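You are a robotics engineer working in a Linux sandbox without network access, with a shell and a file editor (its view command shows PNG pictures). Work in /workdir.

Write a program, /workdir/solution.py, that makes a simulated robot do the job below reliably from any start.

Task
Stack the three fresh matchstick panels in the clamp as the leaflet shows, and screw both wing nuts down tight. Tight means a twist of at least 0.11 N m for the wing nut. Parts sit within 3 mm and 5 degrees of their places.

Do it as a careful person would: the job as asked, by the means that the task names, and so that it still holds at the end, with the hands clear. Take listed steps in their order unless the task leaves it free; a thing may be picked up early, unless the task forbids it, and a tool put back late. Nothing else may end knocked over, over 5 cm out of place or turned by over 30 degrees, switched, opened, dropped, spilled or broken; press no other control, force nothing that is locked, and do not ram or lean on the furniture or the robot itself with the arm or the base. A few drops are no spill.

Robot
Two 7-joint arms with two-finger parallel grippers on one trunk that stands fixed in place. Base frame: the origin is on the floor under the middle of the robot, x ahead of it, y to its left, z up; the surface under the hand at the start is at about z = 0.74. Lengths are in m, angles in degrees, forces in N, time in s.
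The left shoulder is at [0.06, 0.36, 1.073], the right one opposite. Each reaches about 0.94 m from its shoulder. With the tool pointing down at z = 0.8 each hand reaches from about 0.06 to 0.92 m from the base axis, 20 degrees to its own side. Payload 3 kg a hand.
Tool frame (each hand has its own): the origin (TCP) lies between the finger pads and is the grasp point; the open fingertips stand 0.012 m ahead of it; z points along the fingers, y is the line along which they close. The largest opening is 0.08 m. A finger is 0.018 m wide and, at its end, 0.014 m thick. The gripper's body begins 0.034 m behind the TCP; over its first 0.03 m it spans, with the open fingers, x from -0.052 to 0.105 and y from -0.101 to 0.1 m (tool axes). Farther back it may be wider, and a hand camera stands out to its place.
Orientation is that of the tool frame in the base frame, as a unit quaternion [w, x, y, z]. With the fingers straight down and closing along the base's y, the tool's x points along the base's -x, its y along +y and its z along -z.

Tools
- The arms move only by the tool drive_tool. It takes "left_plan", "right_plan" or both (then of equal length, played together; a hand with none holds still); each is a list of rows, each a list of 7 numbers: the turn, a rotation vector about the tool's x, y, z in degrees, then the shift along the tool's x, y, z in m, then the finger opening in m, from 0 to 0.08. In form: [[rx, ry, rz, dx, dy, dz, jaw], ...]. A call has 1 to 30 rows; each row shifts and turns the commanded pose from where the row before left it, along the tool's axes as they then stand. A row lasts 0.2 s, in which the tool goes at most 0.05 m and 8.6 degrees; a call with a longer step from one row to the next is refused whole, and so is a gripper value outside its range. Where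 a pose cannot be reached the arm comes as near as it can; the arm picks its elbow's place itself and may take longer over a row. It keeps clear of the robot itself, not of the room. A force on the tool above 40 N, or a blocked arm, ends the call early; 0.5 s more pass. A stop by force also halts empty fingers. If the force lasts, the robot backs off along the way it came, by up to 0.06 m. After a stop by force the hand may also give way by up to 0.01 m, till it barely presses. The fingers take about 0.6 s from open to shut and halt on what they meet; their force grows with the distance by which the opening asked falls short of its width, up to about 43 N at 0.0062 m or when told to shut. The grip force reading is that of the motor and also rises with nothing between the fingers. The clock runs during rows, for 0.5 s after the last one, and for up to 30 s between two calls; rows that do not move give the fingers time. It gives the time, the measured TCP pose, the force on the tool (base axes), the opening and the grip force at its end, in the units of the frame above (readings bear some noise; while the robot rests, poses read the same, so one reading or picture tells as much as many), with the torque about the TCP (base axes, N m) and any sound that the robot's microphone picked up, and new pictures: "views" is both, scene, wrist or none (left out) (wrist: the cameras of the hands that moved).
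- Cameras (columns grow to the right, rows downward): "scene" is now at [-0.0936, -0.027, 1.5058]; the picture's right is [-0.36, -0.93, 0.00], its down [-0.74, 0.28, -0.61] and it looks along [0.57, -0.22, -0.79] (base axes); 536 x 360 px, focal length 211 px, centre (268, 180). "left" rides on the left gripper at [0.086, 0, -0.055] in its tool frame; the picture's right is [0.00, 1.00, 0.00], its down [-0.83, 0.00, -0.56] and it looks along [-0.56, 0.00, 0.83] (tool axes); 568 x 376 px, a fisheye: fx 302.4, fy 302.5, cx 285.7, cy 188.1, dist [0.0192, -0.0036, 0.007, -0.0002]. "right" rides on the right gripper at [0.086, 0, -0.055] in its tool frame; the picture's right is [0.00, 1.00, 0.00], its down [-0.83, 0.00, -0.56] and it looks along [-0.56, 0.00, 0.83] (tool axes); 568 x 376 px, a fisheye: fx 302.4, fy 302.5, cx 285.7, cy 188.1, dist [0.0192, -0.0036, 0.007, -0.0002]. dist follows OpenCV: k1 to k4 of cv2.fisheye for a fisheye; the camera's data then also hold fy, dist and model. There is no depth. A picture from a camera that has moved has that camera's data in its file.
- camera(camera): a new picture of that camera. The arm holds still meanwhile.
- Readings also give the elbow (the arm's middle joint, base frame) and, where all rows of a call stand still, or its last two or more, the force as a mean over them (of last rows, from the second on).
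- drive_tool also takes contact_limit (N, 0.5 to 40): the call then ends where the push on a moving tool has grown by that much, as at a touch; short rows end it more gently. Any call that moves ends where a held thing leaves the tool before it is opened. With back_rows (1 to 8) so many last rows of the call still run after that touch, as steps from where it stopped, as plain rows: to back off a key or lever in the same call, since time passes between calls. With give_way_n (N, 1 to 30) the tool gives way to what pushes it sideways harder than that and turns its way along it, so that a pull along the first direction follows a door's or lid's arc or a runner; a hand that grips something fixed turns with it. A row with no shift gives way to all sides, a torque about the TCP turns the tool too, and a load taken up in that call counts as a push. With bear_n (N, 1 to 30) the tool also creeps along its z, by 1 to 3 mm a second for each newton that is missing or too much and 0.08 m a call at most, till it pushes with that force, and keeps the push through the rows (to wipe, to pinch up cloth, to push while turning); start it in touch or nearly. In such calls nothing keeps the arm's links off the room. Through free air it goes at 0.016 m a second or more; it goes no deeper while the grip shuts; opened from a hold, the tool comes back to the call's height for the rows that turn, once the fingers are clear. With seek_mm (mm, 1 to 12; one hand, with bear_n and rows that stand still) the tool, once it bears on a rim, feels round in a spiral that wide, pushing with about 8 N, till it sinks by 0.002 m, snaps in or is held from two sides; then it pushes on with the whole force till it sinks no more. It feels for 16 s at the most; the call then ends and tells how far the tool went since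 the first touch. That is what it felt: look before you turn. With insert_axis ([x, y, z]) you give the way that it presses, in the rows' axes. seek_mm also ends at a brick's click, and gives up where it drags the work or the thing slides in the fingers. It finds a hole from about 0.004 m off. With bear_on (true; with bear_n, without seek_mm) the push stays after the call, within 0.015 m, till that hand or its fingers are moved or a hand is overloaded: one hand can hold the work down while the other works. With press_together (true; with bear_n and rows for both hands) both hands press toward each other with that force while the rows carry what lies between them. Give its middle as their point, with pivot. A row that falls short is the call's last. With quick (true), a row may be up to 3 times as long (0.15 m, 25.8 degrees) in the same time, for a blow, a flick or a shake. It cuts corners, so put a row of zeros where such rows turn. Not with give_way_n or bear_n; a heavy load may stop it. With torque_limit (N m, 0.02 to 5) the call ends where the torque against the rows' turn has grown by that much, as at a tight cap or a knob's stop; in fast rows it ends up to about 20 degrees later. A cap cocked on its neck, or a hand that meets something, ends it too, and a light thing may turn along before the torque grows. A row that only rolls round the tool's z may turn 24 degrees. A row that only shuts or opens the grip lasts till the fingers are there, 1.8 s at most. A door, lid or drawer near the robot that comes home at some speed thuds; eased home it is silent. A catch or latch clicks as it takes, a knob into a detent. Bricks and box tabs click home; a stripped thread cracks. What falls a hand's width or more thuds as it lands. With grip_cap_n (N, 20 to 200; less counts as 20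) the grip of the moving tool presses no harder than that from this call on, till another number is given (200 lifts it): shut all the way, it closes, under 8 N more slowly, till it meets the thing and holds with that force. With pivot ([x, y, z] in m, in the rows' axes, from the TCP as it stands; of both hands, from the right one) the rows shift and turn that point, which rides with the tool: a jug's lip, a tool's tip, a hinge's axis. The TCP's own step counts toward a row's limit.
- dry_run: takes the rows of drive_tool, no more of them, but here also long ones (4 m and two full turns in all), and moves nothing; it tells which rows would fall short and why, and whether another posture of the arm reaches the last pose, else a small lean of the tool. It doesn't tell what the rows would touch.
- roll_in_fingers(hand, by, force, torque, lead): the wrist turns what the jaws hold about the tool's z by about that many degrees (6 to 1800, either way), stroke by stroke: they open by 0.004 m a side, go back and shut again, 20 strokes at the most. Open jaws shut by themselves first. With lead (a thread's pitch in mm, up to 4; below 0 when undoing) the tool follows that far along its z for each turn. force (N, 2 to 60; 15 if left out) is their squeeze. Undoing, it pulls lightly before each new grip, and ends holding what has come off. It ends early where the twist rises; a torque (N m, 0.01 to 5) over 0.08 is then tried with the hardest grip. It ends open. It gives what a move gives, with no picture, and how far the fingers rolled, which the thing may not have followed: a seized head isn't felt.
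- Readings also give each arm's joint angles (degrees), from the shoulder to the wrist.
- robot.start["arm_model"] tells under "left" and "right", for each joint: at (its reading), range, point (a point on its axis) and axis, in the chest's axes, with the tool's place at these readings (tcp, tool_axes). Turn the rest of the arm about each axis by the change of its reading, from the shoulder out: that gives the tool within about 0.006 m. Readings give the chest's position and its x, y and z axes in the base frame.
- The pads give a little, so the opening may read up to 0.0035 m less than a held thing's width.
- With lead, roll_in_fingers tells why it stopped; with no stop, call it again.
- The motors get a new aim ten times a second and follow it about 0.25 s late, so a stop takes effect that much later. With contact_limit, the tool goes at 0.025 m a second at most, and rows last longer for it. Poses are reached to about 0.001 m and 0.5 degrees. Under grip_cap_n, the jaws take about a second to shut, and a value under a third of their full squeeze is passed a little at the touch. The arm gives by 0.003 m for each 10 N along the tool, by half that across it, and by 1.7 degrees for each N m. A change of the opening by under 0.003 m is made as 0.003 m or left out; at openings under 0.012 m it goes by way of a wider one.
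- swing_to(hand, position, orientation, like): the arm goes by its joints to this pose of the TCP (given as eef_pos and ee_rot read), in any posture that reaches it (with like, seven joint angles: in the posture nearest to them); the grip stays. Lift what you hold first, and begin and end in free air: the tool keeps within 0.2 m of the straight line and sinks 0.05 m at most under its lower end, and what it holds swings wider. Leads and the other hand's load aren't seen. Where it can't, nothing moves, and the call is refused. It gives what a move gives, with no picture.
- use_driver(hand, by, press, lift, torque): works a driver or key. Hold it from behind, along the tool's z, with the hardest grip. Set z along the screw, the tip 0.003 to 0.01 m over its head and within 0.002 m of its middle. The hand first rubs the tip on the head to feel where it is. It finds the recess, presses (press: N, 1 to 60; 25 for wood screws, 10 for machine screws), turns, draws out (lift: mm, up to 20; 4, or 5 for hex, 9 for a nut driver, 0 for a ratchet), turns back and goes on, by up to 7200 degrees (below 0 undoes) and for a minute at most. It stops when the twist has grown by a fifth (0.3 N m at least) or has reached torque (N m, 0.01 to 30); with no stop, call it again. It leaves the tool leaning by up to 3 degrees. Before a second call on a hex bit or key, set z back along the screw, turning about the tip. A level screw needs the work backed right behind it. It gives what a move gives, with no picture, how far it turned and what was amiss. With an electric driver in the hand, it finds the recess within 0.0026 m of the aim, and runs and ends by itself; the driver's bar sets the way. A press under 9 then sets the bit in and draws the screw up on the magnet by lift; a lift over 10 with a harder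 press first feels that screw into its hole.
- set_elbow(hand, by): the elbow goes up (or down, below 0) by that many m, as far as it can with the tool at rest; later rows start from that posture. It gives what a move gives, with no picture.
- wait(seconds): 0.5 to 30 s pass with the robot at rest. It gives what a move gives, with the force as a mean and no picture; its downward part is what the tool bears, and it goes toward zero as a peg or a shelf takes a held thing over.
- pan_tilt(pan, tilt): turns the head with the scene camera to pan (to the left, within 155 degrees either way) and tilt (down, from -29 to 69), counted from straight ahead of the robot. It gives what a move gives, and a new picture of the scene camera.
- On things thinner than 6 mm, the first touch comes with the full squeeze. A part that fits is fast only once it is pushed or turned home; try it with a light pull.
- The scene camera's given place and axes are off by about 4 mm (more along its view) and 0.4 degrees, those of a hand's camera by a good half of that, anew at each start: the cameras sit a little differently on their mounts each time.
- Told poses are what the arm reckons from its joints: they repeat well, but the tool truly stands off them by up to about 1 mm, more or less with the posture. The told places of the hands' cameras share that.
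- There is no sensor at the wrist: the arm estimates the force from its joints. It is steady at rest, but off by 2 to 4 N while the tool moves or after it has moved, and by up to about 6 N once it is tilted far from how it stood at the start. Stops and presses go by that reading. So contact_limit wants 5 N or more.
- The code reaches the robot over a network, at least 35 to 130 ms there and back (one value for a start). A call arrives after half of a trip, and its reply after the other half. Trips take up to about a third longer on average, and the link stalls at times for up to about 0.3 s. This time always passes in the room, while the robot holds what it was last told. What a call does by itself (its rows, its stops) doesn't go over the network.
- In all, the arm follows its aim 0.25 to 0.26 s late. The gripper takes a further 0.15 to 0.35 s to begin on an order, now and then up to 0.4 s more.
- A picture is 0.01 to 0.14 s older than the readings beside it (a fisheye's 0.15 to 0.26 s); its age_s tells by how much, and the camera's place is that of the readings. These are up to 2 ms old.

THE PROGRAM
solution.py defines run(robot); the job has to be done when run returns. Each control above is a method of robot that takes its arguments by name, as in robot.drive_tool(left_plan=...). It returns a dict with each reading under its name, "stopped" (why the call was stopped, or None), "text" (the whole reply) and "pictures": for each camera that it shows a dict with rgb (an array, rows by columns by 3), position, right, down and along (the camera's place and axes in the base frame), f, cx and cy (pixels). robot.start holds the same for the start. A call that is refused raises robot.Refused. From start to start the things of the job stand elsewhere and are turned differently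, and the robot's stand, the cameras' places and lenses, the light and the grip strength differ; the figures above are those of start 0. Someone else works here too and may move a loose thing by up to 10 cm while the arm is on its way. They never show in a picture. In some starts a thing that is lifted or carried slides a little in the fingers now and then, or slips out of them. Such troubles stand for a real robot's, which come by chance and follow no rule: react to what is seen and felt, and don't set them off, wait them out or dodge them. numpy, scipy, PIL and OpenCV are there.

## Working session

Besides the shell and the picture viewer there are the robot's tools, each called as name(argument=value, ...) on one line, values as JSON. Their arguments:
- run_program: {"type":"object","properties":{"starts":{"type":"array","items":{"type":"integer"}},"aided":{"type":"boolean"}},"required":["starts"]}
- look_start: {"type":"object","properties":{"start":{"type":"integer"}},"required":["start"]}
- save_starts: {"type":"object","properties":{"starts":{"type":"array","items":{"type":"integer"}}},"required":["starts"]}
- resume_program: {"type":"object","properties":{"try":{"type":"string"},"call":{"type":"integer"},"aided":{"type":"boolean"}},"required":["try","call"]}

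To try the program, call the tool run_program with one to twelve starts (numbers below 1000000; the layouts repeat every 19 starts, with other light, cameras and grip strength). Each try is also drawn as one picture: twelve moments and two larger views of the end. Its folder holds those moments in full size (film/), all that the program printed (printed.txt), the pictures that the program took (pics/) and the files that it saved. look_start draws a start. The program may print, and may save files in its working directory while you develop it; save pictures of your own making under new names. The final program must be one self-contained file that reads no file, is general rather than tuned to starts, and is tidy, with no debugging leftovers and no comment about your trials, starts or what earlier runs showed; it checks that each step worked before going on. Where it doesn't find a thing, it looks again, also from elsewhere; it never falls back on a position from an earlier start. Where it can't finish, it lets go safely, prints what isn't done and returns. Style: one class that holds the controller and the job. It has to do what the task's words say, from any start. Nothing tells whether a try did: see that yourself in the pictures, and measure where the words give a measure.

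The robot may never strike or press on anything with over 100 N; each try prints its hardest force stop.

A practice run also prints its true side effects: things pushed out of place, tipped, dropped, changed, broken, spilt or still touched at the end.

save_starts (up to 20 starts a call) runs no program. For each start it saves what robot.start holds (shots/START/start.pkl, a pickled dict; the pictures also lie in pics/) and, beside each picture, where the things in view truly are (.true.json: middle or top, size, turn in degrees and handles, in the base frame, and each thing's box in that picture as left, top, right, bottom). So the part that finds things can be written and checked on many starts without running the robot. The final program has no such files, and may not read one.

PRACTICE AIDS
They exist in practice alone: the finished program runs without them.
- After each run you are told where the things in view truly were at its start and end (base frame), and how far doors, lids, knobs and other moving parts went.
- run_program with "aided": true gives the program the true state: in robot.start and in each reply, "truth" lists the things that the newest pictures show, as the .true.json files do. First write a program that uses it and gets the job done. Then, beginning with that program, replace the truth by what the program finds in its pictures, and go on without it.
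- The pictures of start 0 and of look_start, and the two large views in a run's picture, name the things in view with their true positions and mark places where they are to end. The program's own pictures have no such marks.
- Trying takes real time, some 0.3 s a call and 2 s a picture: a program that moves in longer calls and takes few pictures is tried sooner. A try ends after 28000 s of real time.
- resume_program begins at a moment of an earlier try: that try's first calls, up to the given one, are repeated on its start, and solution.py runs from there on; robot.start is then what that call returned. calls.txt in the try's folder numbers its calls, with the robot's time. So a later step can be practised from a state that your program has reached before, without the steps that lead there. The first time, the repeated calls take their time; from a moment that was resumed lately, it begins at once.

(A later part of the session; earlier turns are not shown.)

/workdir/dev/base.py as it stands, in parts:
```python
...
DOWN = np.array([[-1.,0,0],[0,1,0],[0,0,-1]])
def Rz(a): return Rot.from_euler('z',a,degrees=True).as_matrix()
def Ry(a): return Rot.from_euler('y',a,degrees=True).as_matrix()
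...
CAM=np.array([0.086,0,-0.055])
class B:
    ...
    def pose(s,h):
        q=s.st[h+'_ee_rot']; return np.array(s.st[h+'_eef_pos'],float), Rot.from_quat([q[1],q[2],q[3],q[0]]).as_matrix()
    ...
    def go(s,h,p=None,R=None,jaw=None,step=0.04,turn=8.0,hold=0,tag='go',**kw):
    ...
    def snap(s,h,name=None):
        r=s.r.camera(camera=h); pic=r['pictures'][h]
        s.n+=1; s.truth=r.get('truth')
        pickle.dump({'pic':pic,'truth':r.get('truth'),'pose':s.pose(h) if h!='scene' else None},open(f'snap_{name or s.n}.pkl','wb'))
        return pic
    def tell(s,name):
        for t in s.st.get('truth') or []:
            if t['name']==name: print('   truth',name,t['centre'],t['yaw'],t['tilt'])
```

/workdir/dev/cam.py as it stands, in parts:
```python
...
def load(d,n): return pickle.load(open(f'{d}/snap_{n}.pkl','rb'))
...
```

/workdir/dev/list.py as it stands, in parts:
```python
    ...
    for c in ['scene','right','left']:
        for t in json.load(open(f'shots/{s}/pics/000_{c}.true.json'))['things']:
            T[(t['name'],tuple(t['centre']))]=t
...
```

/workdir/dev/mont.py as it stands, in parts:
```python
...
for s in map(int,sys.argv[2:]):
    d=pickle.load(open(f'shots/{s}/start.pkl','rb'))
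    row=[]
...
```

resume_program(try="009_start0", call=255, aided=true)

```text
start 0: the program ran to its end; ended at 288 s after 7 calls; force stops 0; side effects: clamp nut is still touched; picture: runs/010_start0/film.png
truly, at the start (base frame, m): fresh panel middle [0.614, 0.065, 0.766], turned -90.0 degrees; caul middle [0.534, -0.41, 0.767], turned -90.0 degrees; fresh panel middle [0.524, 0.065, 0.766], turned -90.0 degrees; caul middle [0.444, -0.41, 0.767], turned -90.0 degrees; fresh panel middle [0.434, 0.065, 0.766], turned -90.0 degrees; clamp beam middle [0.609, -0.5, 0.761], turned -89.0 degrees; collar middle [0.636, -0.229, 0.757], turned 120.0 degrees; collar middle [0.706, -0.312, 0.745], turned 169.0 degrees; wing nut middle [0.345, -0.172, 0.748], turned 90.0 degrees; wing nut middle [0.378, -0.234, 0.762], turned 47.0 degrees; clamp bed middle [0.539, -0.17, 0.803], turned -90.0 degrees; clamp kit board middle [0.524, -0.17, 0.751], turned -90.0 degrees; clamp kit leaflet middle [0.834, -0.187, 0.873], turned -84.0 degrees
truly, at the end (base frame, m): caul middle [0.539, -0.171, 0.8], turned -90.0 degrees; fresh panel middle [0.538, -0.171, 0.791], turned -90.0 degrees; caul middle [0.539, -0.171, 0.782], turned -90.0 degrees; clamp beam middle [0.539, -0.171, 0.821], turned -90.0 degrees; collar middle [0.636, -0.229, 0.757], turned 120.0 degrees; collar middle [0.54, -0.098, 0.836], turned 168.0 degrees; wing nut middle [0.345, -0.172, 0.748], turned 90.0 degrees; wing nut middle [0.539, -0.098, 0.856], turned -92.0 degrees; clamp bed middle [0.539, -0.17, 0.803], turned -90.0 degrees; clamp kit board middle [0.524, -0.17, 0.751], turned -90.0 degrees; clamp kit leaflet middle [0.834, -0.187, 0.873], turned -84.0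 degrees
turn [ 0.5388 -0.0975  0.8576] yaw -0.2 F [-2.9, -1.9, 1.1] T [0.12, 0.06, 0.05] 0.0172 
open r [ 0.5391 -0.0978  0.8578] e [ 0.3 -0.3  0.2] [ 0.  -0.1  0.2] F [0.9, -1.2, 2.0] T [0.06, 0.22, -0.04] w 0.0562 0.0 j7 3.9 t 279.3 
   truth wing nut [0.345, -0.172, 0.748] 90.0 125
   truth wing nut [0.539, -0.098, 0.856] -3.0 0
back [ 0.5395 -0.0973  0.8576] yaw -179.7 F [0.8, -1.3, 1.6] T [0.14, 0.05, -0.09] 0.0562 
turn [ 0.5392 -0.0974  0.8573] yaw 91.0 F [0.7, -0.6, 1.6] T [0.04, -0.02, 0.01] 0.0172 stopped in row 7 (right hand): the torque grew by the amount asked; the commanded pose is now the measured one
clock: 286.4

wait [ 0.5392 -0.0974  0.8573] yaw 91.0 F [0.3, -1.6, 1.0] T [0.02, -0.02, 0.0] 0.0172 
   truth wing nut [0.345, -0.172, 0.748] 90.0 125
   truth wing nut [0.539, -0.098, 0.856] -92.0 0
```

```bash
cd /workdir; d=$(ls -d runs/* | tail -1); echo $d; grep -v '0.345' $d/printed.txt | cut -c1-330; tail -1 $d/calls.txt
```

```text
runs/010_start0
turn [ 0.5388 -0.0975  0.8576] yaw -0.2 F [-2.9, -1.9, 1.1] T [0.12, 0.06, 0.05] 0.0172 
open r [ 0.5391 -0.0978  0.8578] e [ 0.3 -0.3  0.2] [ 0.  -0.1  0.2] F [0.9, -1.2, 2.0] T [0.06, 0.22, -0.04] w 0.0562 0.0 j7 3.9 t 279.3 
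   truth wing nut [0.539, -0.098, 0.856] -3.0 0
back [ 0.5395 -0.0973  0.8576] yaw -179.7 F [0.8, -1.3, 1.6] T [0.14, 0.05, -0.09] 0.0562 
turn [ 0.5392 -0.0974  0.8573] yaw 91.0 F [0.7, -0.6, 1.6] T [0.04, -0.02, 0.01] 0.0172 stopped in row 7 (right hand): the torque grew by the amount asked; the commanded pose is now the measured one
clock: 286.4

wait [ 0.5392 -0.0974  0.8573] yaw 91.0 F [0.3, -1.6, 1.0] T [0.02, -0.02, 0.0] 0.0172 
   truth wing nut [0.539, -0.098, 0.856] -92.0 0
262 288.1 s camera
```

```bash
cd /workdir; cat > dev/e8.py <<'E'
def run(robot):
    b=B(robot); b.jaw['right']=0.0; h='right'; b.quiet=True
    def yaw():
        p,R=b.pose(h); return np.degrees(np.arctan2(-R[1,0],-R[0,0]))
    def sh(t):
        p,R=b.pose(h); print(t,np.round(p,4),'yaw %.1f'%yaw(),'F',b.st[h+'_wrist_force'],'T',b.st[h+'_torque'],b.st[h+'_gripper_width'],(b.st['stopped'] or '')[:70],[t['centre'][2] for t in b.st['truth'] if t['name']=='wing nut'][-1:])
    for k in range(12):
        y=yaw()%360
        if y>270: y-=360
        while y>5:
            b.st=robot.drive_tool(right_plan=[[0,0,10,0,0,0.000035,0]]*3,torque_limit=0.3); b.aim[h]=b.pose(h); sh('turn'); y-=30
            if b.st['stopped']: break
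        if b.st['stopped']: break
        b.go(h,jaw=0.056,tag='open')
        b.st=robot.drive_tool(right_plan=[[0,0,-22.5,0,0,0,0.056]]*8); b.aim[h]=b.pose(h); sh('back')
        b.go(h,jaw=0.0,tag='grip')
    b.st=robot.wait(seconds=1); sh('wait')
    b.snap(h,'t'); b.tell('wing nut')
E
cat dev/base.py dev/e8.py > solution.py
```

```text
(no output)
```

resume_program(try="010_start0", call=262, aided=true)

```text
start 0: the program ran to its end; ended at 391 s after 67 calls; force stops 0; side effects: clamp nut is still touched; picture: runs/011_start0/film.png
truly, at the start (base frame, m): fresh panel middle [0.614, 0.065, 0.766], turned -90.0 degrees; caul middle [0.534, -0.41, 0.767], turned -90.0 degrees; fresh panel middle [0.524, 0.065, 0.766], turned -90.0 degrees; caul middle [0.444, -0.41, 0.767], turned -90.0 degrees; fresh panel middle [0.434, 0.065, 0.766], turned -90.0 degrees; clamp beam middle [0.609, -0.5, 0.761], turned -89.0 degrees; collar middle [0.636, -0.229, 0.757], turned 120.0 degrees; collar middle [0.706, -0.312, 0.745], turned 169.0 degrees; wing nut middle [0.345, -0.172, 0.748], turned 90.0 degrees; wing nut middle [0.378, -0.234, 0.762], turned 47.0 degrees; clamp bed middle [0.539, -0.17, 0.803], turned -90.0 degrees; clamp kit board middle [0.524, -0.17, 0.751], turned -90.0 degrees; clamp kit leaflet middle [0.834, -0.187, 0.873], turned -84.0 degrees
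truly, at the end (base frame, m): fresh panel middle [0.539, -0.172, 0.809], turned -90.0 degrees; caul middle [0.539, -0.171, 0.8], turned -90.0 degrees; fresh panel middle [0.539, -0.171, 0.791], turned -90.0 degrees; caul middle [0.539, -0.171, 0.782], turned -90.0 degrees; fresh panel middle [0.54, -0.169, 0.774], turned -90.0 degrees; clamp beam middle [0.539, -0.171, 0.821], turned -90.0 degrees; collar middle [0.636, -0.229, 0.757], turned 120.0 degrees; collar middle [0.539, -0.099, 0.836], turned 168.0 degrees; wing nut middle [0.345, -0.172, 0.748], turned 90.0 degrees; wing nut middle [0.54, -0.098, 0.852], turned 34.0 degrees; clamp bed middle [0.539, -0.17, 0.803], turned -90.0 degrees; clamp kit board middle [0.524, -0.17, 0.751], turned -90.0 degrees; clamp kit leaflet middle [0.834, -0.187, 0.873], turned -84.0 degrees
88 -0.0978  0.8566] yaw 61.0 F [-0.6, -1.0, 1.1] T [-0.07, 0.02, -0.02] 0.0172  [0.854]
turn [ 0.5388 -0.0974  0.8569] yaw 30.9 F [-1.1, -0.3, 1.5] T [-0.04, 0.08, -0.03] 0.0172  [0.854]
turn [ 0.5389 -0.0975  0.8571] yaw 0.9 F [-1.2, -1.6, 1.2] T [0.14, 0.15, 0.03] 0.0172  [0.854]
back [ 0.5389 -0.0971  0.8574] yaw -178.5 F [-1.3, 0.0, 3.1] T [0.0, -0.09, -0.01] 0.0562  [0.853]
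turn [ 0.539  -0.0974  0.8572] yaw 150.9 F [-0.7, -2.9, 3.1] T [0.18, -0.11, -0.07] 0.0172  [0.853]
turn [ 0.5388 -0.0976  0.857 ] yaw 120.8 F [0.3, -0.8, 1.8] T [0.04, 0.06, -0.03] 0.0172  [0.853]
turn [ 0.5386 -0.0979  0.8569] yaw 90.9 F [-1.5, -1.6, 2.8] T [0.16, -0.03, 0.05] 0.0172  [0.853]
turn [ 0.5388 -0.098   0.8568] yaw 60.7 F [-1.5, 0.2, 3.0] T [0.06, -0.06, -0.03] 0.0172  [0.853]
turn [ 0.539  -0.0976  0.8569] yaw 30.7 F [-3.2, -0.7, 3.0] T [0.06, 0.1, -0.05] 0.0172  [0.853]
turn [ 0.5386 -0.0975  0.8566] yaw 1.0 F [-2.3, 0.5, 3.1] T [-0.02, 0.17, 0.03] 0.0172  [0.853]
back [ 0.5392 -0.0977  0.8577] yaw -178.4 F [-0.9, 0.0, 2.8] T [-0.04, 0.04, -0.11] 0.056  [0.853]
turn [ 0.539  -0.0975  0.8574] yaw 150.9 F [-0.4, -1.0, 0.5] T [0.04, 0.12, -0.17] 0.0172  [0.853]
turn [ 0.5389 -0.0976  0.8573] yaw 120.9 F [-0.4, -1.2, 3.4] T [0.14, -0.12, 0.02] 0.0172  [0.853]
turn [ 0.5387 -0.0976  0.8572] yaw 91.0 F [0.1, -1.2, 2.0] T [-0.04, 0.02, -0.09] 0.017  [0.852]
turn [ 0.5391 -0.0975  0.857 ] yaw 60.8 F [0.4, -2.0, 3.4] T [0.13, 0.13, -0.09] 0.017  [0.852]
turn [ 0.5388 -0.0974  0.8568] yaw 31.1 F [-0.2, -1.3, 1.9] T [0.09, 0.13, -0.07] 0.017  [0.852]
turn [ 0.5388 -0.0975  0.8567] yaw 1.0 F [-0.2, -1.5, 2.9] T [0.14, -0.04, 0.01] 0.017  [0.852]
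back [ 0.5391 -0.0974  0.8575] yaw -178.7 F [0.7, -2.2, 3.1] T [0.08, 0.15, -0.02] 0.056  [0.852]
turn [ 0.5391 -0.0974  0.8573] yaw 150.6 F [-0.2, -0.4, 1.9] T [-0.06, 0.16, -0.01] 0.017  [0.852]
turn [ 0.5391 -0.0974  0.8572] yaw 121.0 F [-0.3, -1.2, 2.4] T [0.1, 0.03, -0.11] 0.017  [0.852]
turn [ 0.5391 -0.0975  0.857 ] yaw 91.1 F [-1.3, 0.1, 3.4] T [-0.09, -0.03, 0.0] 0.017  [0.852]
turn [ 0.539  -0.0974  0.8569] yaw 60.9 F [-0.6, 0.0, 3.3] T [-0.09, 0.06, -0.11] 0.017  [0.852]
turn [ 0.5392 -0.0974  0.8568] yaw 45.0 F [0.6, -0.1, 3.0] T [-0.11, 0.13, 0.16] 0.0168 stopped in row 3 (right hand): the torque grew by the amount asked; th [0.852]
wait [ 0.5391 -0.0974  0.8568] yaw 45.0 F [1.4, -0.1, 2.6] T [-0.09, 0.17, 0.13] 0.0168  [0.852]
   truth wing nut [0.345, -0.172, 0.748] 90.0 125
   truth wing nut [0.54, -0.098, 0.852] 34.0 0
```

```bash
cd /workdir; d=$(ls -d runs/* | tail -1); echo $d; head -22 $d/printed.txt | cut -c1-200; tail -1 $d/calls.txt
```

```text
runs/011_start0
turn [ 0.5389 -0.0976  0.857 ] yaw 60.9 F [1.2, -1.2, 3.1] T [-0.05, 0.26, 0.01] 0.0172  [0.856]
turn [ 0.5388 -0.0975  0.8569] yaw 31.1 F [-0.2, -2.2, 0.1] T [0.03, 0.06, -0.02] 0.0172  [0.856]
turn [ 0.5388 -0.0975  0.8567] yaw 1.1 F [-0.3, -1.0, 1.1] T [-0.07, 0.16, 0.14] 0.0172  [0.856]
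back [ 0.5395 -0.0972  0.8577] yaw -178.5 F [-1.1, -0.7, 2.5] T [0.01, -0.1, 0.02] 0.0562  [0.856]
turn [ 0.5392 -0.0972  0.8566] yaw 151.0 F [-0.8, 0.8, 2.4] T [-0.17, -0.1, 0.08] 0.0174  [0.856]
turn [ 0.5392 -0.0975  0.8574] yaw 121.0 F [0.8, -1.3, 1.7] T [0.06, 0.1, -0.08] 0.0174  [0.856]
turn [ 0.5392 -0.0977  0.8573] yaw 91.0 F [-1.2, -1.2, 1.4] T [0.08, -0.07, 0.01] 0.0174  [0.856]
turn [ 0.5388 -0.0977  0.8573] yaw 60.8 F [-1.0, -0.6, -0.1] T [0.02, 0.15, 0.03] 0.0174  [0.856]
turn [ 0.5389 -0.0976  0.8572] yaw 30.9 F [1.4, -1.6, 0.5] T [0.17, 0.22, -0.15] 0.0174  [0.856]
turn [ 0.5389 -0.0977  0.8574] yaw 1.0 F [-0.1, -1.0, 1.8] T [0.01, 0.23, 0.09] 0.0172  [0.857]
back [ 0.5392 -0.0972  0.8572] yaw -178.9 F [1.0, -1.4, 1.5] T [0.05, 0.21, -0.02] 0.0562  [0.855]
turn [ 0.5395 -0.0974  0.8574] yaw 151.1 F [-0.3, -0.2, 0.6] T [-0.13, -0.01, -0.05] 0.0172  [0.855]
turn [ 0.5394 -0.0976  0.8573] yaw 120.9 F [0.9, -1.2, 2.3] T [0.04, 0.1, -0.1] 0.0172  [0.855]
turn [ 0.5391 -0.0977  0.8571] yaw 90.8 F [0.6, -1.2, 1.8] T [0.14, 0.08, -0.04] 0.0172  [0.855]
turn [ 0.5389 -0.0976  0.8569] yaw 60.7 F [0.8, 0.1, 0.2] T [-0.15, 0.28, 0.04] 0.0172  [0.855]
turn [ 0.5387 -0.0975  0.8569] yaw 30.9 F [-1.0, 0.0, 2.2] T [-0.08, 0.15, -0.02] 0.0172  [0.855]
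turn [ 0.5386 -0.0973  0.8567] yaw 0.9 F [-1.2, -1.2, 2.9] T [0.11, 0.14, 0.07] 0.0172  [0.855]
back [ 0.5394 -0.097   0.8572] yaw -178.6 F [-1.5, 0.0, 2.4] T [0.01, -0.17, -0.11] 0.0562  [0.855]
turn [ 0.539  -0.0973  0.857 ] yaw 150.8 F [-0.2, -1.8, 1.9] T [0.11, 0.02, -0.12] 0.0172  [0.855]
turn [ 0.539  -0.0974  0.8569] yaw 120.9 F [0.0, 1.4, 2.7] T [-0.17, 0.02, -0.14] 0.0172  [0.854]
turn [ 0.5389 -0.0974  0.8567] yaw 90.9 F [0.0, -0.6, 2.1] T [-0.06, 0.14, -0.08] 0.0172  [0.854]
turn [ 0.5387 -0.0975  0.8567] yaw 61.0 F [-1.5, -0.4, 3.2] T [0.04, 0.0, -0.01] 0.0172  [0.854]
329 391.0 s camera
```

```bash
cd /workdir; cat > dev/e9.py <<'E'
def run(robot):
    b=B(robot); b.jaw['right']=0.0; h='right'; b.quiet=True
    def yaw():
        p,R=b.pose(h); return np.degrees(np.arctan2(-R[1,0],-R[0,0]))
    def sh(t):
        p,R=b.pose(h); print(t,np.round(p,4),'yaw %.1f'%yaw(),'F',b.st[h+'_wrist_force'],'Tz',b.st[h+'_torque'][2],b.st[h+'_gripper_width'],(b.st['stopped'] or '')[:70],[(t['centre'][2],t['yaw']) for t in b.st['truth'] if t['name']=='wing nut'][-1:],[k for k in b.st if 'sound' in k or 'hear' in k])
    b.go(h,jaw=0.056); b.go(h,[0.5392,-0.0975,0.8415+0.0145],Rz(34)@DOWN); b.go(h,jaw=0,grip_cap_n=200); sh('grip')
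    for k in range(26):
        b.st=robot.drive_tool(right_plan=[[0,0,2 if k<12 else 4,0,0,0.0,0]]); sh('turn')
        if b.st['stopped']: break
    b.aim[h]=b.pose(h)
    b.go(h,jaw=0.056); sh('open')
    b.snap(h,'t'); b.tell('wing nut')
E
cat dev/base.py dev/e9.py > solution.py
```

```text
(no output)
```

resume_program(try="011_start0", call=329, aided=true)

```text
start 0: the program ran to its end; ended at 417 s after 31 calls; force stops 0; side effects: none; picture: runs/012_start0/film.png
truly, at the start (base frame, m): fresh panel middle [0.614, 0.065, 0.766], turned -90.0 degrees; caul middle [0.534, -0.41, 0.767], turned -90.0 degrees; fresh panel middle [0.524, 0.065, 0.766], turned -90.0 degrees; caul middle [0.444, -0.41, 0.767], turned -90.0 degrees; fresh panel middle [0.434, 0.065, 0.766], turned -90.0 degrees; clamp beam middle [0.609, -0.5, 0.761], turned -89.0 degrees; collar middle [0.636, -0.229, 0.757], turned 120.0 degrees; collar middle [0.706, -0.312, 0.745], turned 169.0 degrees; wing nut middle [0.345, -0.172, 0.748], turned 90.0 degrees; wing nut middle [0.378, -0.234, 0.762], turned 47.0 degrees; clamp bed middle [0.539, -0.17, 0.803], turned -90.0 degrees; clamp kit board middle [0.524, -0.17, 0.751], turned -90.0 degrees; clamp kit leaflet middle [0.834, -0.187, 0.873], turned -84.0 degrees
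truly, at the end (base frame, m): fresh panel middle [0.539, -0.172, 0.809], turned -91.0 degrees; caul middle [0.539, -0.171, 0.8], turned -90.0 degrees; fresh panel middle [0.539, -0.171, 0.791], turned -90.0 degrees; caul middle [0.539, -0.171, 0.782], turned -90.0 degrees; fresh panel middle [0.54, -0.169, 0.774], turned -90.0 degrees; clamp beam middle [0.539, -0.171, 0.822], turned -90.0 degrees; collar middle [0.636, -0.229, 0.757], turned 120.0 degrees; collar middle [0.539, -0.099, 0.836], turned 168.0 degrees; wing nut middle [0.345, -0.172, 0.748], turned 90.0 degrees; wing nut middle [0.54, -0.098, 0.852], turned -9.0 degrees; clamp bed middle [0.539, -0.17, 0.803], turned -90.0 degrees; clamp kit board middle [0.524, -0.17, 0.751], turned -90.0 degrees; clamp kit leaflet middle [0.834, -0.187, 0.873], turned -84.0 degrees
-0.4, 2.1] Tz 0.07 0.0168  [(0.852, 34.0)] []
turn [ 0.539  -0.0976  0.8563] yaw 28.4 F [-0.3, -1.2, 1.1] Tz 0.1 0.0168  [(0.852, 33.0)] []
turn [ 0.539  -0.0976  0.8563] yaw 26.2 F [-0.8, -2.8, 2.0] Tz -0.07 0.0168  [(0.852, 33.0)] []
turn [ 0.539  -0.0976  0.8563] yaw 24.1 F [0.5, 0.0, 2.9] Tz -0.01 0.0166  [(0.852, 33.0)] []
turn [ 0.539  -0.0976  0.8563] yaw 22.0 F [-0.4, -0.5, 1.5] Tz 0.04 0.0166  [(0.852, 33.0)] []
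turn [ 0.5391 -0.0976  0.8563] yaw 20.0 F [-0.8, -0.6, 1.9] Tz -0.05 0.0164  [(0.852, 33.0)] []
turn [ 0.5391 -0.0976  0.8563] yaw 17.9 F [-0.4, -0.9, 2.6] Tz -0.04 0.0162  [(0.852, 33.0)] []
turn [ 0.5391 -0.0976  0.8563] yaw 16.1 F [-0.8, -3.2, 3.3] Tz -0.09 0.016  [(0.852, 33.0)] []
turn [ 0.5391 -0.0976  0.8563] yaw 14.1 F [0.6, -0.8, 3.1] Tz -0.01 0.016  [(0.852, 33.0)] []
turn [ 0.5391 -0.0976  0.8563] yaw 12.4 F [-2.2, -0.6, 1.3] Tz 0.04 0.016  [(0.852, 33.0)] []
turn [ 0.5391 -0.0976  0.8563] yaw 10.4 F [0.1, -1.0, 2.5] Tz 0.13 0.016  [(0.852, 33.0)] []
turn [ 0.5391 -0.0976  0.8563] yaw 6.7 F [-0.7, -1.3, 3.1] Tz 0.12 0.016  [(0.852, 30.0)] []
turn [ 0.539  -0.0976  0.8562] yaw 2.6 F [1.5, -2.0, 2.7] Tz 0.15 0.016  [(0.852, 26.0)] []
turn [ 0.539  -0.0976  0.8562] yaw -1.4 F [-1.0, -1.9, 2.1] Tz 0.29 0.016  [(0.852, 23.0)] []
turn [ 0.539  -0.0976  0.8562] yaw -5.4 F [2.1, -2.0, 3.8] Tz 0.24 0.016  [(0.852, 20.0)] []
turn [ 0.539  -0.0976  0.8562] yaw -9.4 F [-0.8, -1.1, 3.2] Tz 0.32 0.016  [(0.852, 16.0)] []
turn [ 0.539  -0.0976  0.8562] yaw -13.4 F [-1.2, -0.8, 1.9] Tz 0.34 0.016  [(0.852, 13.0)] []
turn [ 0.5388 -0.0976  0.8562] yaw -17.2 F [0.2, -1.2, 0.0] Tz 0.25 0.0162  [(0.852, 12.0)] []
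turn [ 0.5388 -0.0976  0.8562] yaw -21.3 F [1.2, 0.0, 0.5] Tz 0.3 0.0166  [(0.852, 12.0)] []
turn [ 0.5389 -0.0976  0.8561] yaw -25.0 F [-0.9, -0.9, 2.8] Tz 0.51 0.0166  [(0.852, 9.0)] []
turn [ 0.5389 -0.0976  0.8561] yaw -29.1 F [0.3, -0.4, 1.6] Tz 0.52 0.0166  [(0.852, 6.0)] []
turn [ 0.5389 -0.0976  0.8561] yaw -32.9 F [0.8, 0.3, 1.5] Tz 0.42 0.0168  [(0.852, 2.0)] []
turn [ 0.5389 -0.0976  0.8561] yaw -37.0 F [0.8, -1.0, 2.7] Tz 0.53 0.0168  [(0.852, -2.0)] []
turn [ 0.5389 -0.0976  0.8561] yaw -40.6 F [0.2, -2.6, 2.3] Tz 0.68 0.0168  [(0.852, -5.0)] []
turn [ 0.5389 -0.0976  0.8561] yaw -44.5 F [-0.1, -1.0, 0.9] Tz 0.78 0.0168  [(0.852, -8.0)] []
open [ 0.539  -0.0976  0.8561] yaw -46.2 F [0.1, -2.1, 0.4] Tz 0.0 0.056  [(0.852, -9.0)] []
   truth wing nut [0.345, -0.172, 0.748] 90.0 125
   truth wing nut [0.54, -0.098, 0.852] -9.0 0
```

```bash
cd /workdir; d=$(ls -d runs/* | tail -1); echo $d; head -9 $d/printed.txt | cut -c1-200; tail -1 $d/calls.txt
```

```text
runs/012_start0
grip [ 0.539  -0.0976  0.8563] yaw 34.2 F [0.0, -1.7, 2.1] Tz 0.03 0.017  [(0.852, 34.0)] []
turn [ 0.539  -0.0976  0.8563] yaw 32.4 F [-0.9, -1.5, 2.8] Tz 0.14 0.0168  [(0.852, 34.0)] []
turn [ 0.539  -0.0976  0.8563] yaw 30.4 F [-0.5, -0.4, 2.1] Tz 0.07 0.0168  [(0.852, 34.0)] []
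turn [ 0.539  -0.0976  0.8563] yaw 28.4 F [-0.3, -1.2, 1.1] Tz 0.1 0.0168  [(0.852, 33.0)] []
turn [ 0.539  -0.0976  0.8563] yaw 26.2 F [-0.8, -2.8, 2.0] Tz -0.07 0.0168  [(0.852, 33.0)] []
turn [ 0.539  -0.0976  0.8563] yaw 24.1 F [0.5, 0.0, 2.9] Tz -0.01 0.0166  [(0.852, 33.0)] []
turn [ 0.539  -0.0976  0.8563] yaw 22.0 F [-0.4, -0.5, 1.5] Tz 0.04 0.0166  [(0.852, 33.0)] []
turn [ 0.5391 -0.0976  0.8563] yaw 20.0 F [-0.8, -0.6, 1.9] Tz -0.05 0.0164  [(0.852, 33.0)] []
turn [ 0.5391 -0.0976  0.8563] yaw 17.9 F [-0.4, -0.9, 2.6] Tz -0.04 0.0162  [(0.852, 33.0)] []
360 416.9 s camera
```

save_starts(starts=[101,202,303,404,505,606,707,808,909,1010,1111,1212,1313,1414,1515,1616,1717,1818,1919,2020])

```text
shots/101: start.pkl, pics/000_scene.true.json, pics/000_right.true.json, pics/000_left.true.json
shots/202: start.pkl, pics/000_scene.true.json, pics/000_right.true.json, pics/000_left.true.json
shots/303: start.pkl, pics/000_scene.true.json, pics/000_right.true.json, pics/000_left.true.json
shots/404: start.pkl, pics/000_scene.true.json, pics/000_right.true.json, pics/000_left.true.json
shots/505: start.pkl, pics/000_scene.true.json, pics/000_right.true.json, pics/000_left.true.json
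shots/606: start.pkl, pics/000_scene.true.json, pics/000_right.true.json, pics/000_left.true.json
shots/707: start.pkl, pics/000_scene.true.json, pics/000_right.true.json, pics/000_left.true.json
shots/808: start.pkl, pics/000_scene.true.json, pics/000_right.true.json, pics/000_left.true.json
shots/909: start.pkl, pics/000_scene.true.json, pics/000_right.true.json, pics/000_left.true.json
shots/1010: start.pkl, pics/000_scene.true.json, pics/000_right.true.json, pics/000_left.true.json
shots/1111: start.pkl, pics/000_scene.true.json, pics/000_right.true.json, pics/000_left.true.json
shots/1212: start.pkl, pics/000_scene.true.json, pics/000_right.true.json, pics/000_left.true.json
shots/1313: start.pkl, pics/000_scene.true.json, pics/000_right.true.json, pics/000_left.true.json
shots/1414: start.pkl, pics/000_scene.true.json, pics/000_right.true.json, pics/000_left.true.json
shots/1515: start.pkl, pics/000_scene.true.json, pics/000_right.true.json, pics/000_left.true.json
shots/1616: start.pkl, pics/000_scene.true.json, pics/000_right.true.json, pics/000_left.true.json
shots/1717: start.pkl, pics/000_scene.true.json, pics/000_right.true.json, pics/000_left.true.json
shots/1818: start.pkl, pics/000_scene.true.json, pics/000_right.true.json, pics/000_left.true.json
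shots/1919: start.pkl, pics/000_scene.true.json, pics/000_right.true.json, pics/000_left.true.json
shots/2020: start.pkl, pics/000_scene.true.json, pics/000_right.true.json, pics/000_left.true.json
```

```bash
cd /workdir; python3 - <<'E'
import pickle,numpy as np,cv2,json
S=[101, 202, 303, 404, 505, 606, 707, 808, 909, 1010, 1111, 1212, 1313, 1414, 1515, 1616, 1717, 1818, 1919, 2020]
ims=[]
for s in S:
    d=pickle.load(open(f'shots/{s}/start.pkl','rb'))
    im=cv2.resize(d['pictures']['right']['rgb'][:,:,::-1],None,fx=.7,fy=.7,interpolation=cv2.INTER_AREA); cv2.putText(im,str(s),(5,20),0,.6,(0,0,255),2); ims.append(im)
    T={}
    for c in ['scene','right','left']:
        for t in json.load(open(f'shots/{s}/pics/000_{c}.true.json'))['things']: T[(t['name'],tuple(t['centre']))]=t
    print(s,s%19,[(t['name'][-4:],t['centre'][:2],t['yaw'],t['tilt']) for k,t in sorted(T.items()) if t['name'] in('clamp bed','wing nut','clamp beam')],d['pictures']['right']['f'],d['pictures']['right']['rgb'].shape[1])
cv2.imwrite('dev/a.png',np.vstack([np.hstack(ims[i:i+4]) for i in range(0,20,4)]))
E
```

```text
101 6 [('beam', [0.739, -0.323], 179.0, 7), (' bed', [0.589, -0.07], -90.0, 0), (' nut', [0.398, -0.028], -84.0, 90), (' nut', [0.68, -0.072], -116.0, 0)] 302.4 568
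202 12 [('beam', [0.605, -0.466], 93.0, 0), (' bed', [0.539, -0.17], -90.0, 0), (' nut', [0.359, -0.104], -151.0, 19), (' nut', [0.38, -0.281], -174.0, 0)] 302.4 568
303 18 [('beam', [0.598, 0.002], 80.0, 0), (' bed', [0.489, -0.02], -90.0, 0), (' nut', [0.546, -0.327], -131.0, 0), (' nut', [0.562, -0.227], -111.0, 0)] 302.4 568
404 5 [('beam', [0.567, -0.396], -75.0, 0), (' bed', [0.489, -0.07], -90.0, 0), (' nut', [0.329, 0.105], 60.0, 0), (' nut', [0.347, -0.103], 106.0, 0)] 302.4 568
505 11 [('beam', [0.572, -0.439], -105.0, 0), (' bed', [0.489, -0.22], -90.0, 0), (' nut', [0.311, -0.417], 67.0, 0), (' nut', [0.333, -0.134], -36.0, 0)] 302.4 568
606 17 [('beam', [0.597, -0.463], -105.0, 0), (' bed', [0.489, -0.22], -90.0, 0), (' nut', [0.352, -0.211], 38.0, 0), (' nut', [0.394, -0.121], 59.0, 0)] 302.4 568
707 4 [('beam', [0.685, -0.354], -82.0, 0), (' bed', [0.589, -0.22], -90.0, 0), (' nut', [0.439, -0.346], -61.0, 0), (' nut', [0.692, -0.154], -24.0, 0)] 302.4 568
808 10 [('beam', [0.574, -0.36], -90.0, 0), (' bed', [0.489, -0.12], -90.0, 0), (' nut', [0.294, -0.209], 84.0, 90), (' nut', [0.594, -0.239], 41.0, 0)] 302.4 568
909 16 [('beam', [0.674, -0.31], -90.0, 0), (' bed', [0.589, -0.07], -90.0, 0), (' nut', [0.438, -0.278], 80.0, 0), (' nut', [0.454, 0.04], -4.0, 0)] 302.4 568
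1010 3 [('beam', [0.609, -0.502], -173.0, 0), (' bed', [0.489, -0.17], -90.0, 0), (' nut', [0.438, -0.035], 130.0, 0), (' nut', [0.595, -0.04], -31.0, 0)] 302.4 568
1111 9 [('beam', [0.582, -0.11], 93.0, 0), (' bed', [0.489, -0.17], -90.0, 0), (' nut', [0.305, -0.169], 70.0, 90), (' nut', [0.554, -0.315], -85.0, 0)] 302.4 568
1212 15 [('beam', [0.708, -0.446], -60.0, 0), (' bed', [0.589, -0.12], -90.0, 0), (' nut', [0.431, -0.314], -32.0, 0), (' nut', [0.672, -0.03], -105.0, 0)] 302.4 568
1313 2 [('beam', [0.66, -0.303], -81.0, 0), (' bed', [0.589, -0.07], -90.0, 0), (' nut', [0.439, 0.131], -94.0, 0), (' nut', [0.675, -0.098], -151.0, 0)] 302.4 568
1414 8 [('beam', [0.574, -0.31], -90.0, 0), (' bed', [0.489, -0.07], -90.0, 0), (' nut', [0.387, -0.035], 132.0, 0), (' nut', [0.435, 0.059], 121.0, 0)] 302.4 568
1515 14 [('beam', [0.629, -0.416], -8.0, 7), (' bed', [0.489, -0.12], -90.0, 0), (' nut', [0.588, -0.181], -2.0, 0), (' nut', [0.61, -0.053], 130.0, 0)] 302.4 568
1616 1 [('beam', [0.726, -0.446], -135.0, 9), (' bed', [0.589, -0.12], -90.0, 0), (' nut', [0.394, -0.142], -71.0, 90), (' nut', [0.675, -0.189], 127.0, 0)] 302.4 568
1717 7 [('beam', [0.674, -0.31], -90.0, 0), (' bed', [0.589, -0.07], -90.0, 0), (' nut', [0.499, -0.028], 161.0, 0), (' nut', [0.683, -0.039], -155.0, 0)] 302.4 568
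1818 13 [('beam', [0.674, -0.31], -90.0, 0), (' bed', [0.589, -0.07], -90.0, 0), (' nut', [0.438, -0.214], -4.0, 0), (' nut', [0.494, -0.016], -3.0, 0)] 302.4 568
1919 0 [('beam', [0.609, -0.5], -89.0, 0), (' bed', [0.539, -0.17], -90.0, 0), (' nut', [0.345, -0.172], 90.0, 125), (' nut', [0.378, -0.234], 47.0, 0)] 302.4 568
2020 6 [('beam', [0.739, -0.323], 179.0, 7), (' bed', [0.589, -0.07], -90.0, 0), (' nut', [0.398, -0.028], -84.0, 90), (' nut', [0.68, -0.072], -116.0, 0)] 302.4 568
```

View /workdir/dev/a.png

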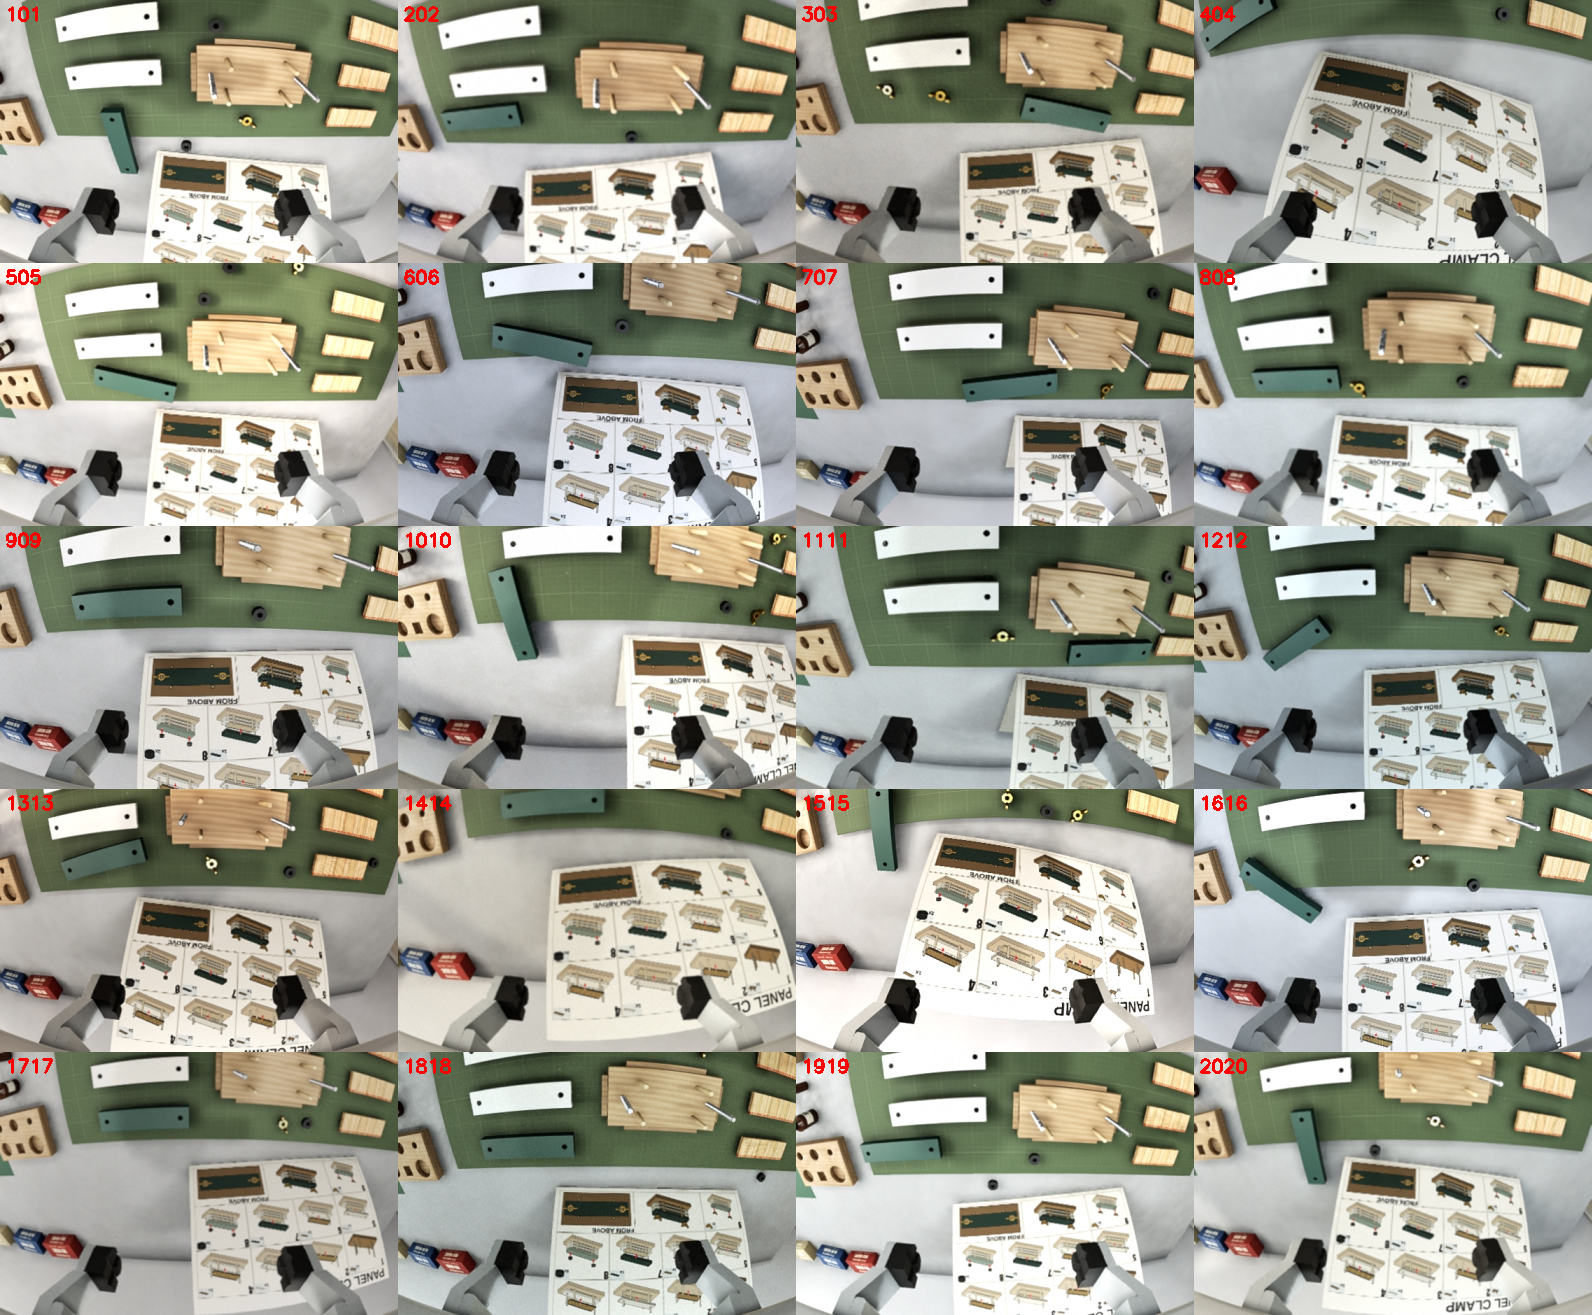

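```bash
cd /workdir; cat > dev/e10.py <<'E'
def run(robot):
    b=B(robot); b.quiet=True
    T={}
    def note(tr):
        for t in tr: T[(t['name'],round(t['centre'][0],2),round(t['centre'][1],2))]=t
    note(robot.start['truth'])
    bed=np.array([t for t in T.values() if t['name']=='clamp bed'][0]['centre'])
    views=[]
    def snap(h,tag):
        r=robot.camera(camera=h); note(r['truth'])
        views.append(dict(tag=tag,hand=h,pic=r['pictures'][h],pos=b.st[h+'_eef_pos'],rot=b.st[h+'_ee_rot'],jaw=b.st[h+'_gripper_width'],truth=r['truth'],q=b.st[h+'_joint angles']))
    PARK={'left':[0.35,0.5,1.06],'right':[0.35,-0.55,1.06]}
    def cam(p,R): return np.array(p)-R@CAM
    Rs=Ry(24)@DOWN
    def side(y): return 'left' if y>bed[1]+0.1 else 'right'
    b.go('left',PARK['left'])
    for h,dx,dy in [('right',-0.13,-0.3),('right',0.03,-0.3),('right',0.03,0),('right',-0.13,0),('left',-0.13,0.3),('left',0.03,0.3)]:
        if h=='left' and dx<0: b.go('right',PARK['right'],DOWN)
        b.go(h,cam([bed[0]+dx,bed[1]+dy,1.11],Rs),Rs); snap(h,'survey')
    for h,sg in (('left',-1),('right',1)):
        for yaw in (0,90,180):
            R=Rz(sg*yaw)@DOWN
            if yaw==180: b.go(h,R=Rz(sg*135)@DOWN)
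            b.go(h,np.array([bed[0],bed[1],0.91])+R[:,0]*0.02,R); snap(h,'bed')
        b.go(h,[bed[0],bed[1],0.95],Rz(sg*90)@DOWN); b.go(h,R=DOWN)
        for t in list(T.values()):
            if t['name'] in('collar','wing nut','clamp beam') and side(t['centre'][1])==h:
                c=np.array(t['centre'])
                for dy in (-0.05,0.05):
                    b.go(h,[c[0]-0.02,c[1]+dy,0.89],DOWN); snap(h,'near '+t['name'])
        R=Rz(sg*90)@DOWN
        b.go(h,[bed[0]-0.015,bed[1]+(0.235 if h=='left' else -0.24),0.89],R); snap(h,'slabs')
        b.go(h,PARK[h],DOWN)
    pickle.dump(dict(views=views,start=robot.start),open('data.pkl','wb'))
E
cat dev/base.py dev/e10.py > solution.py
```

```text
(no output)
```

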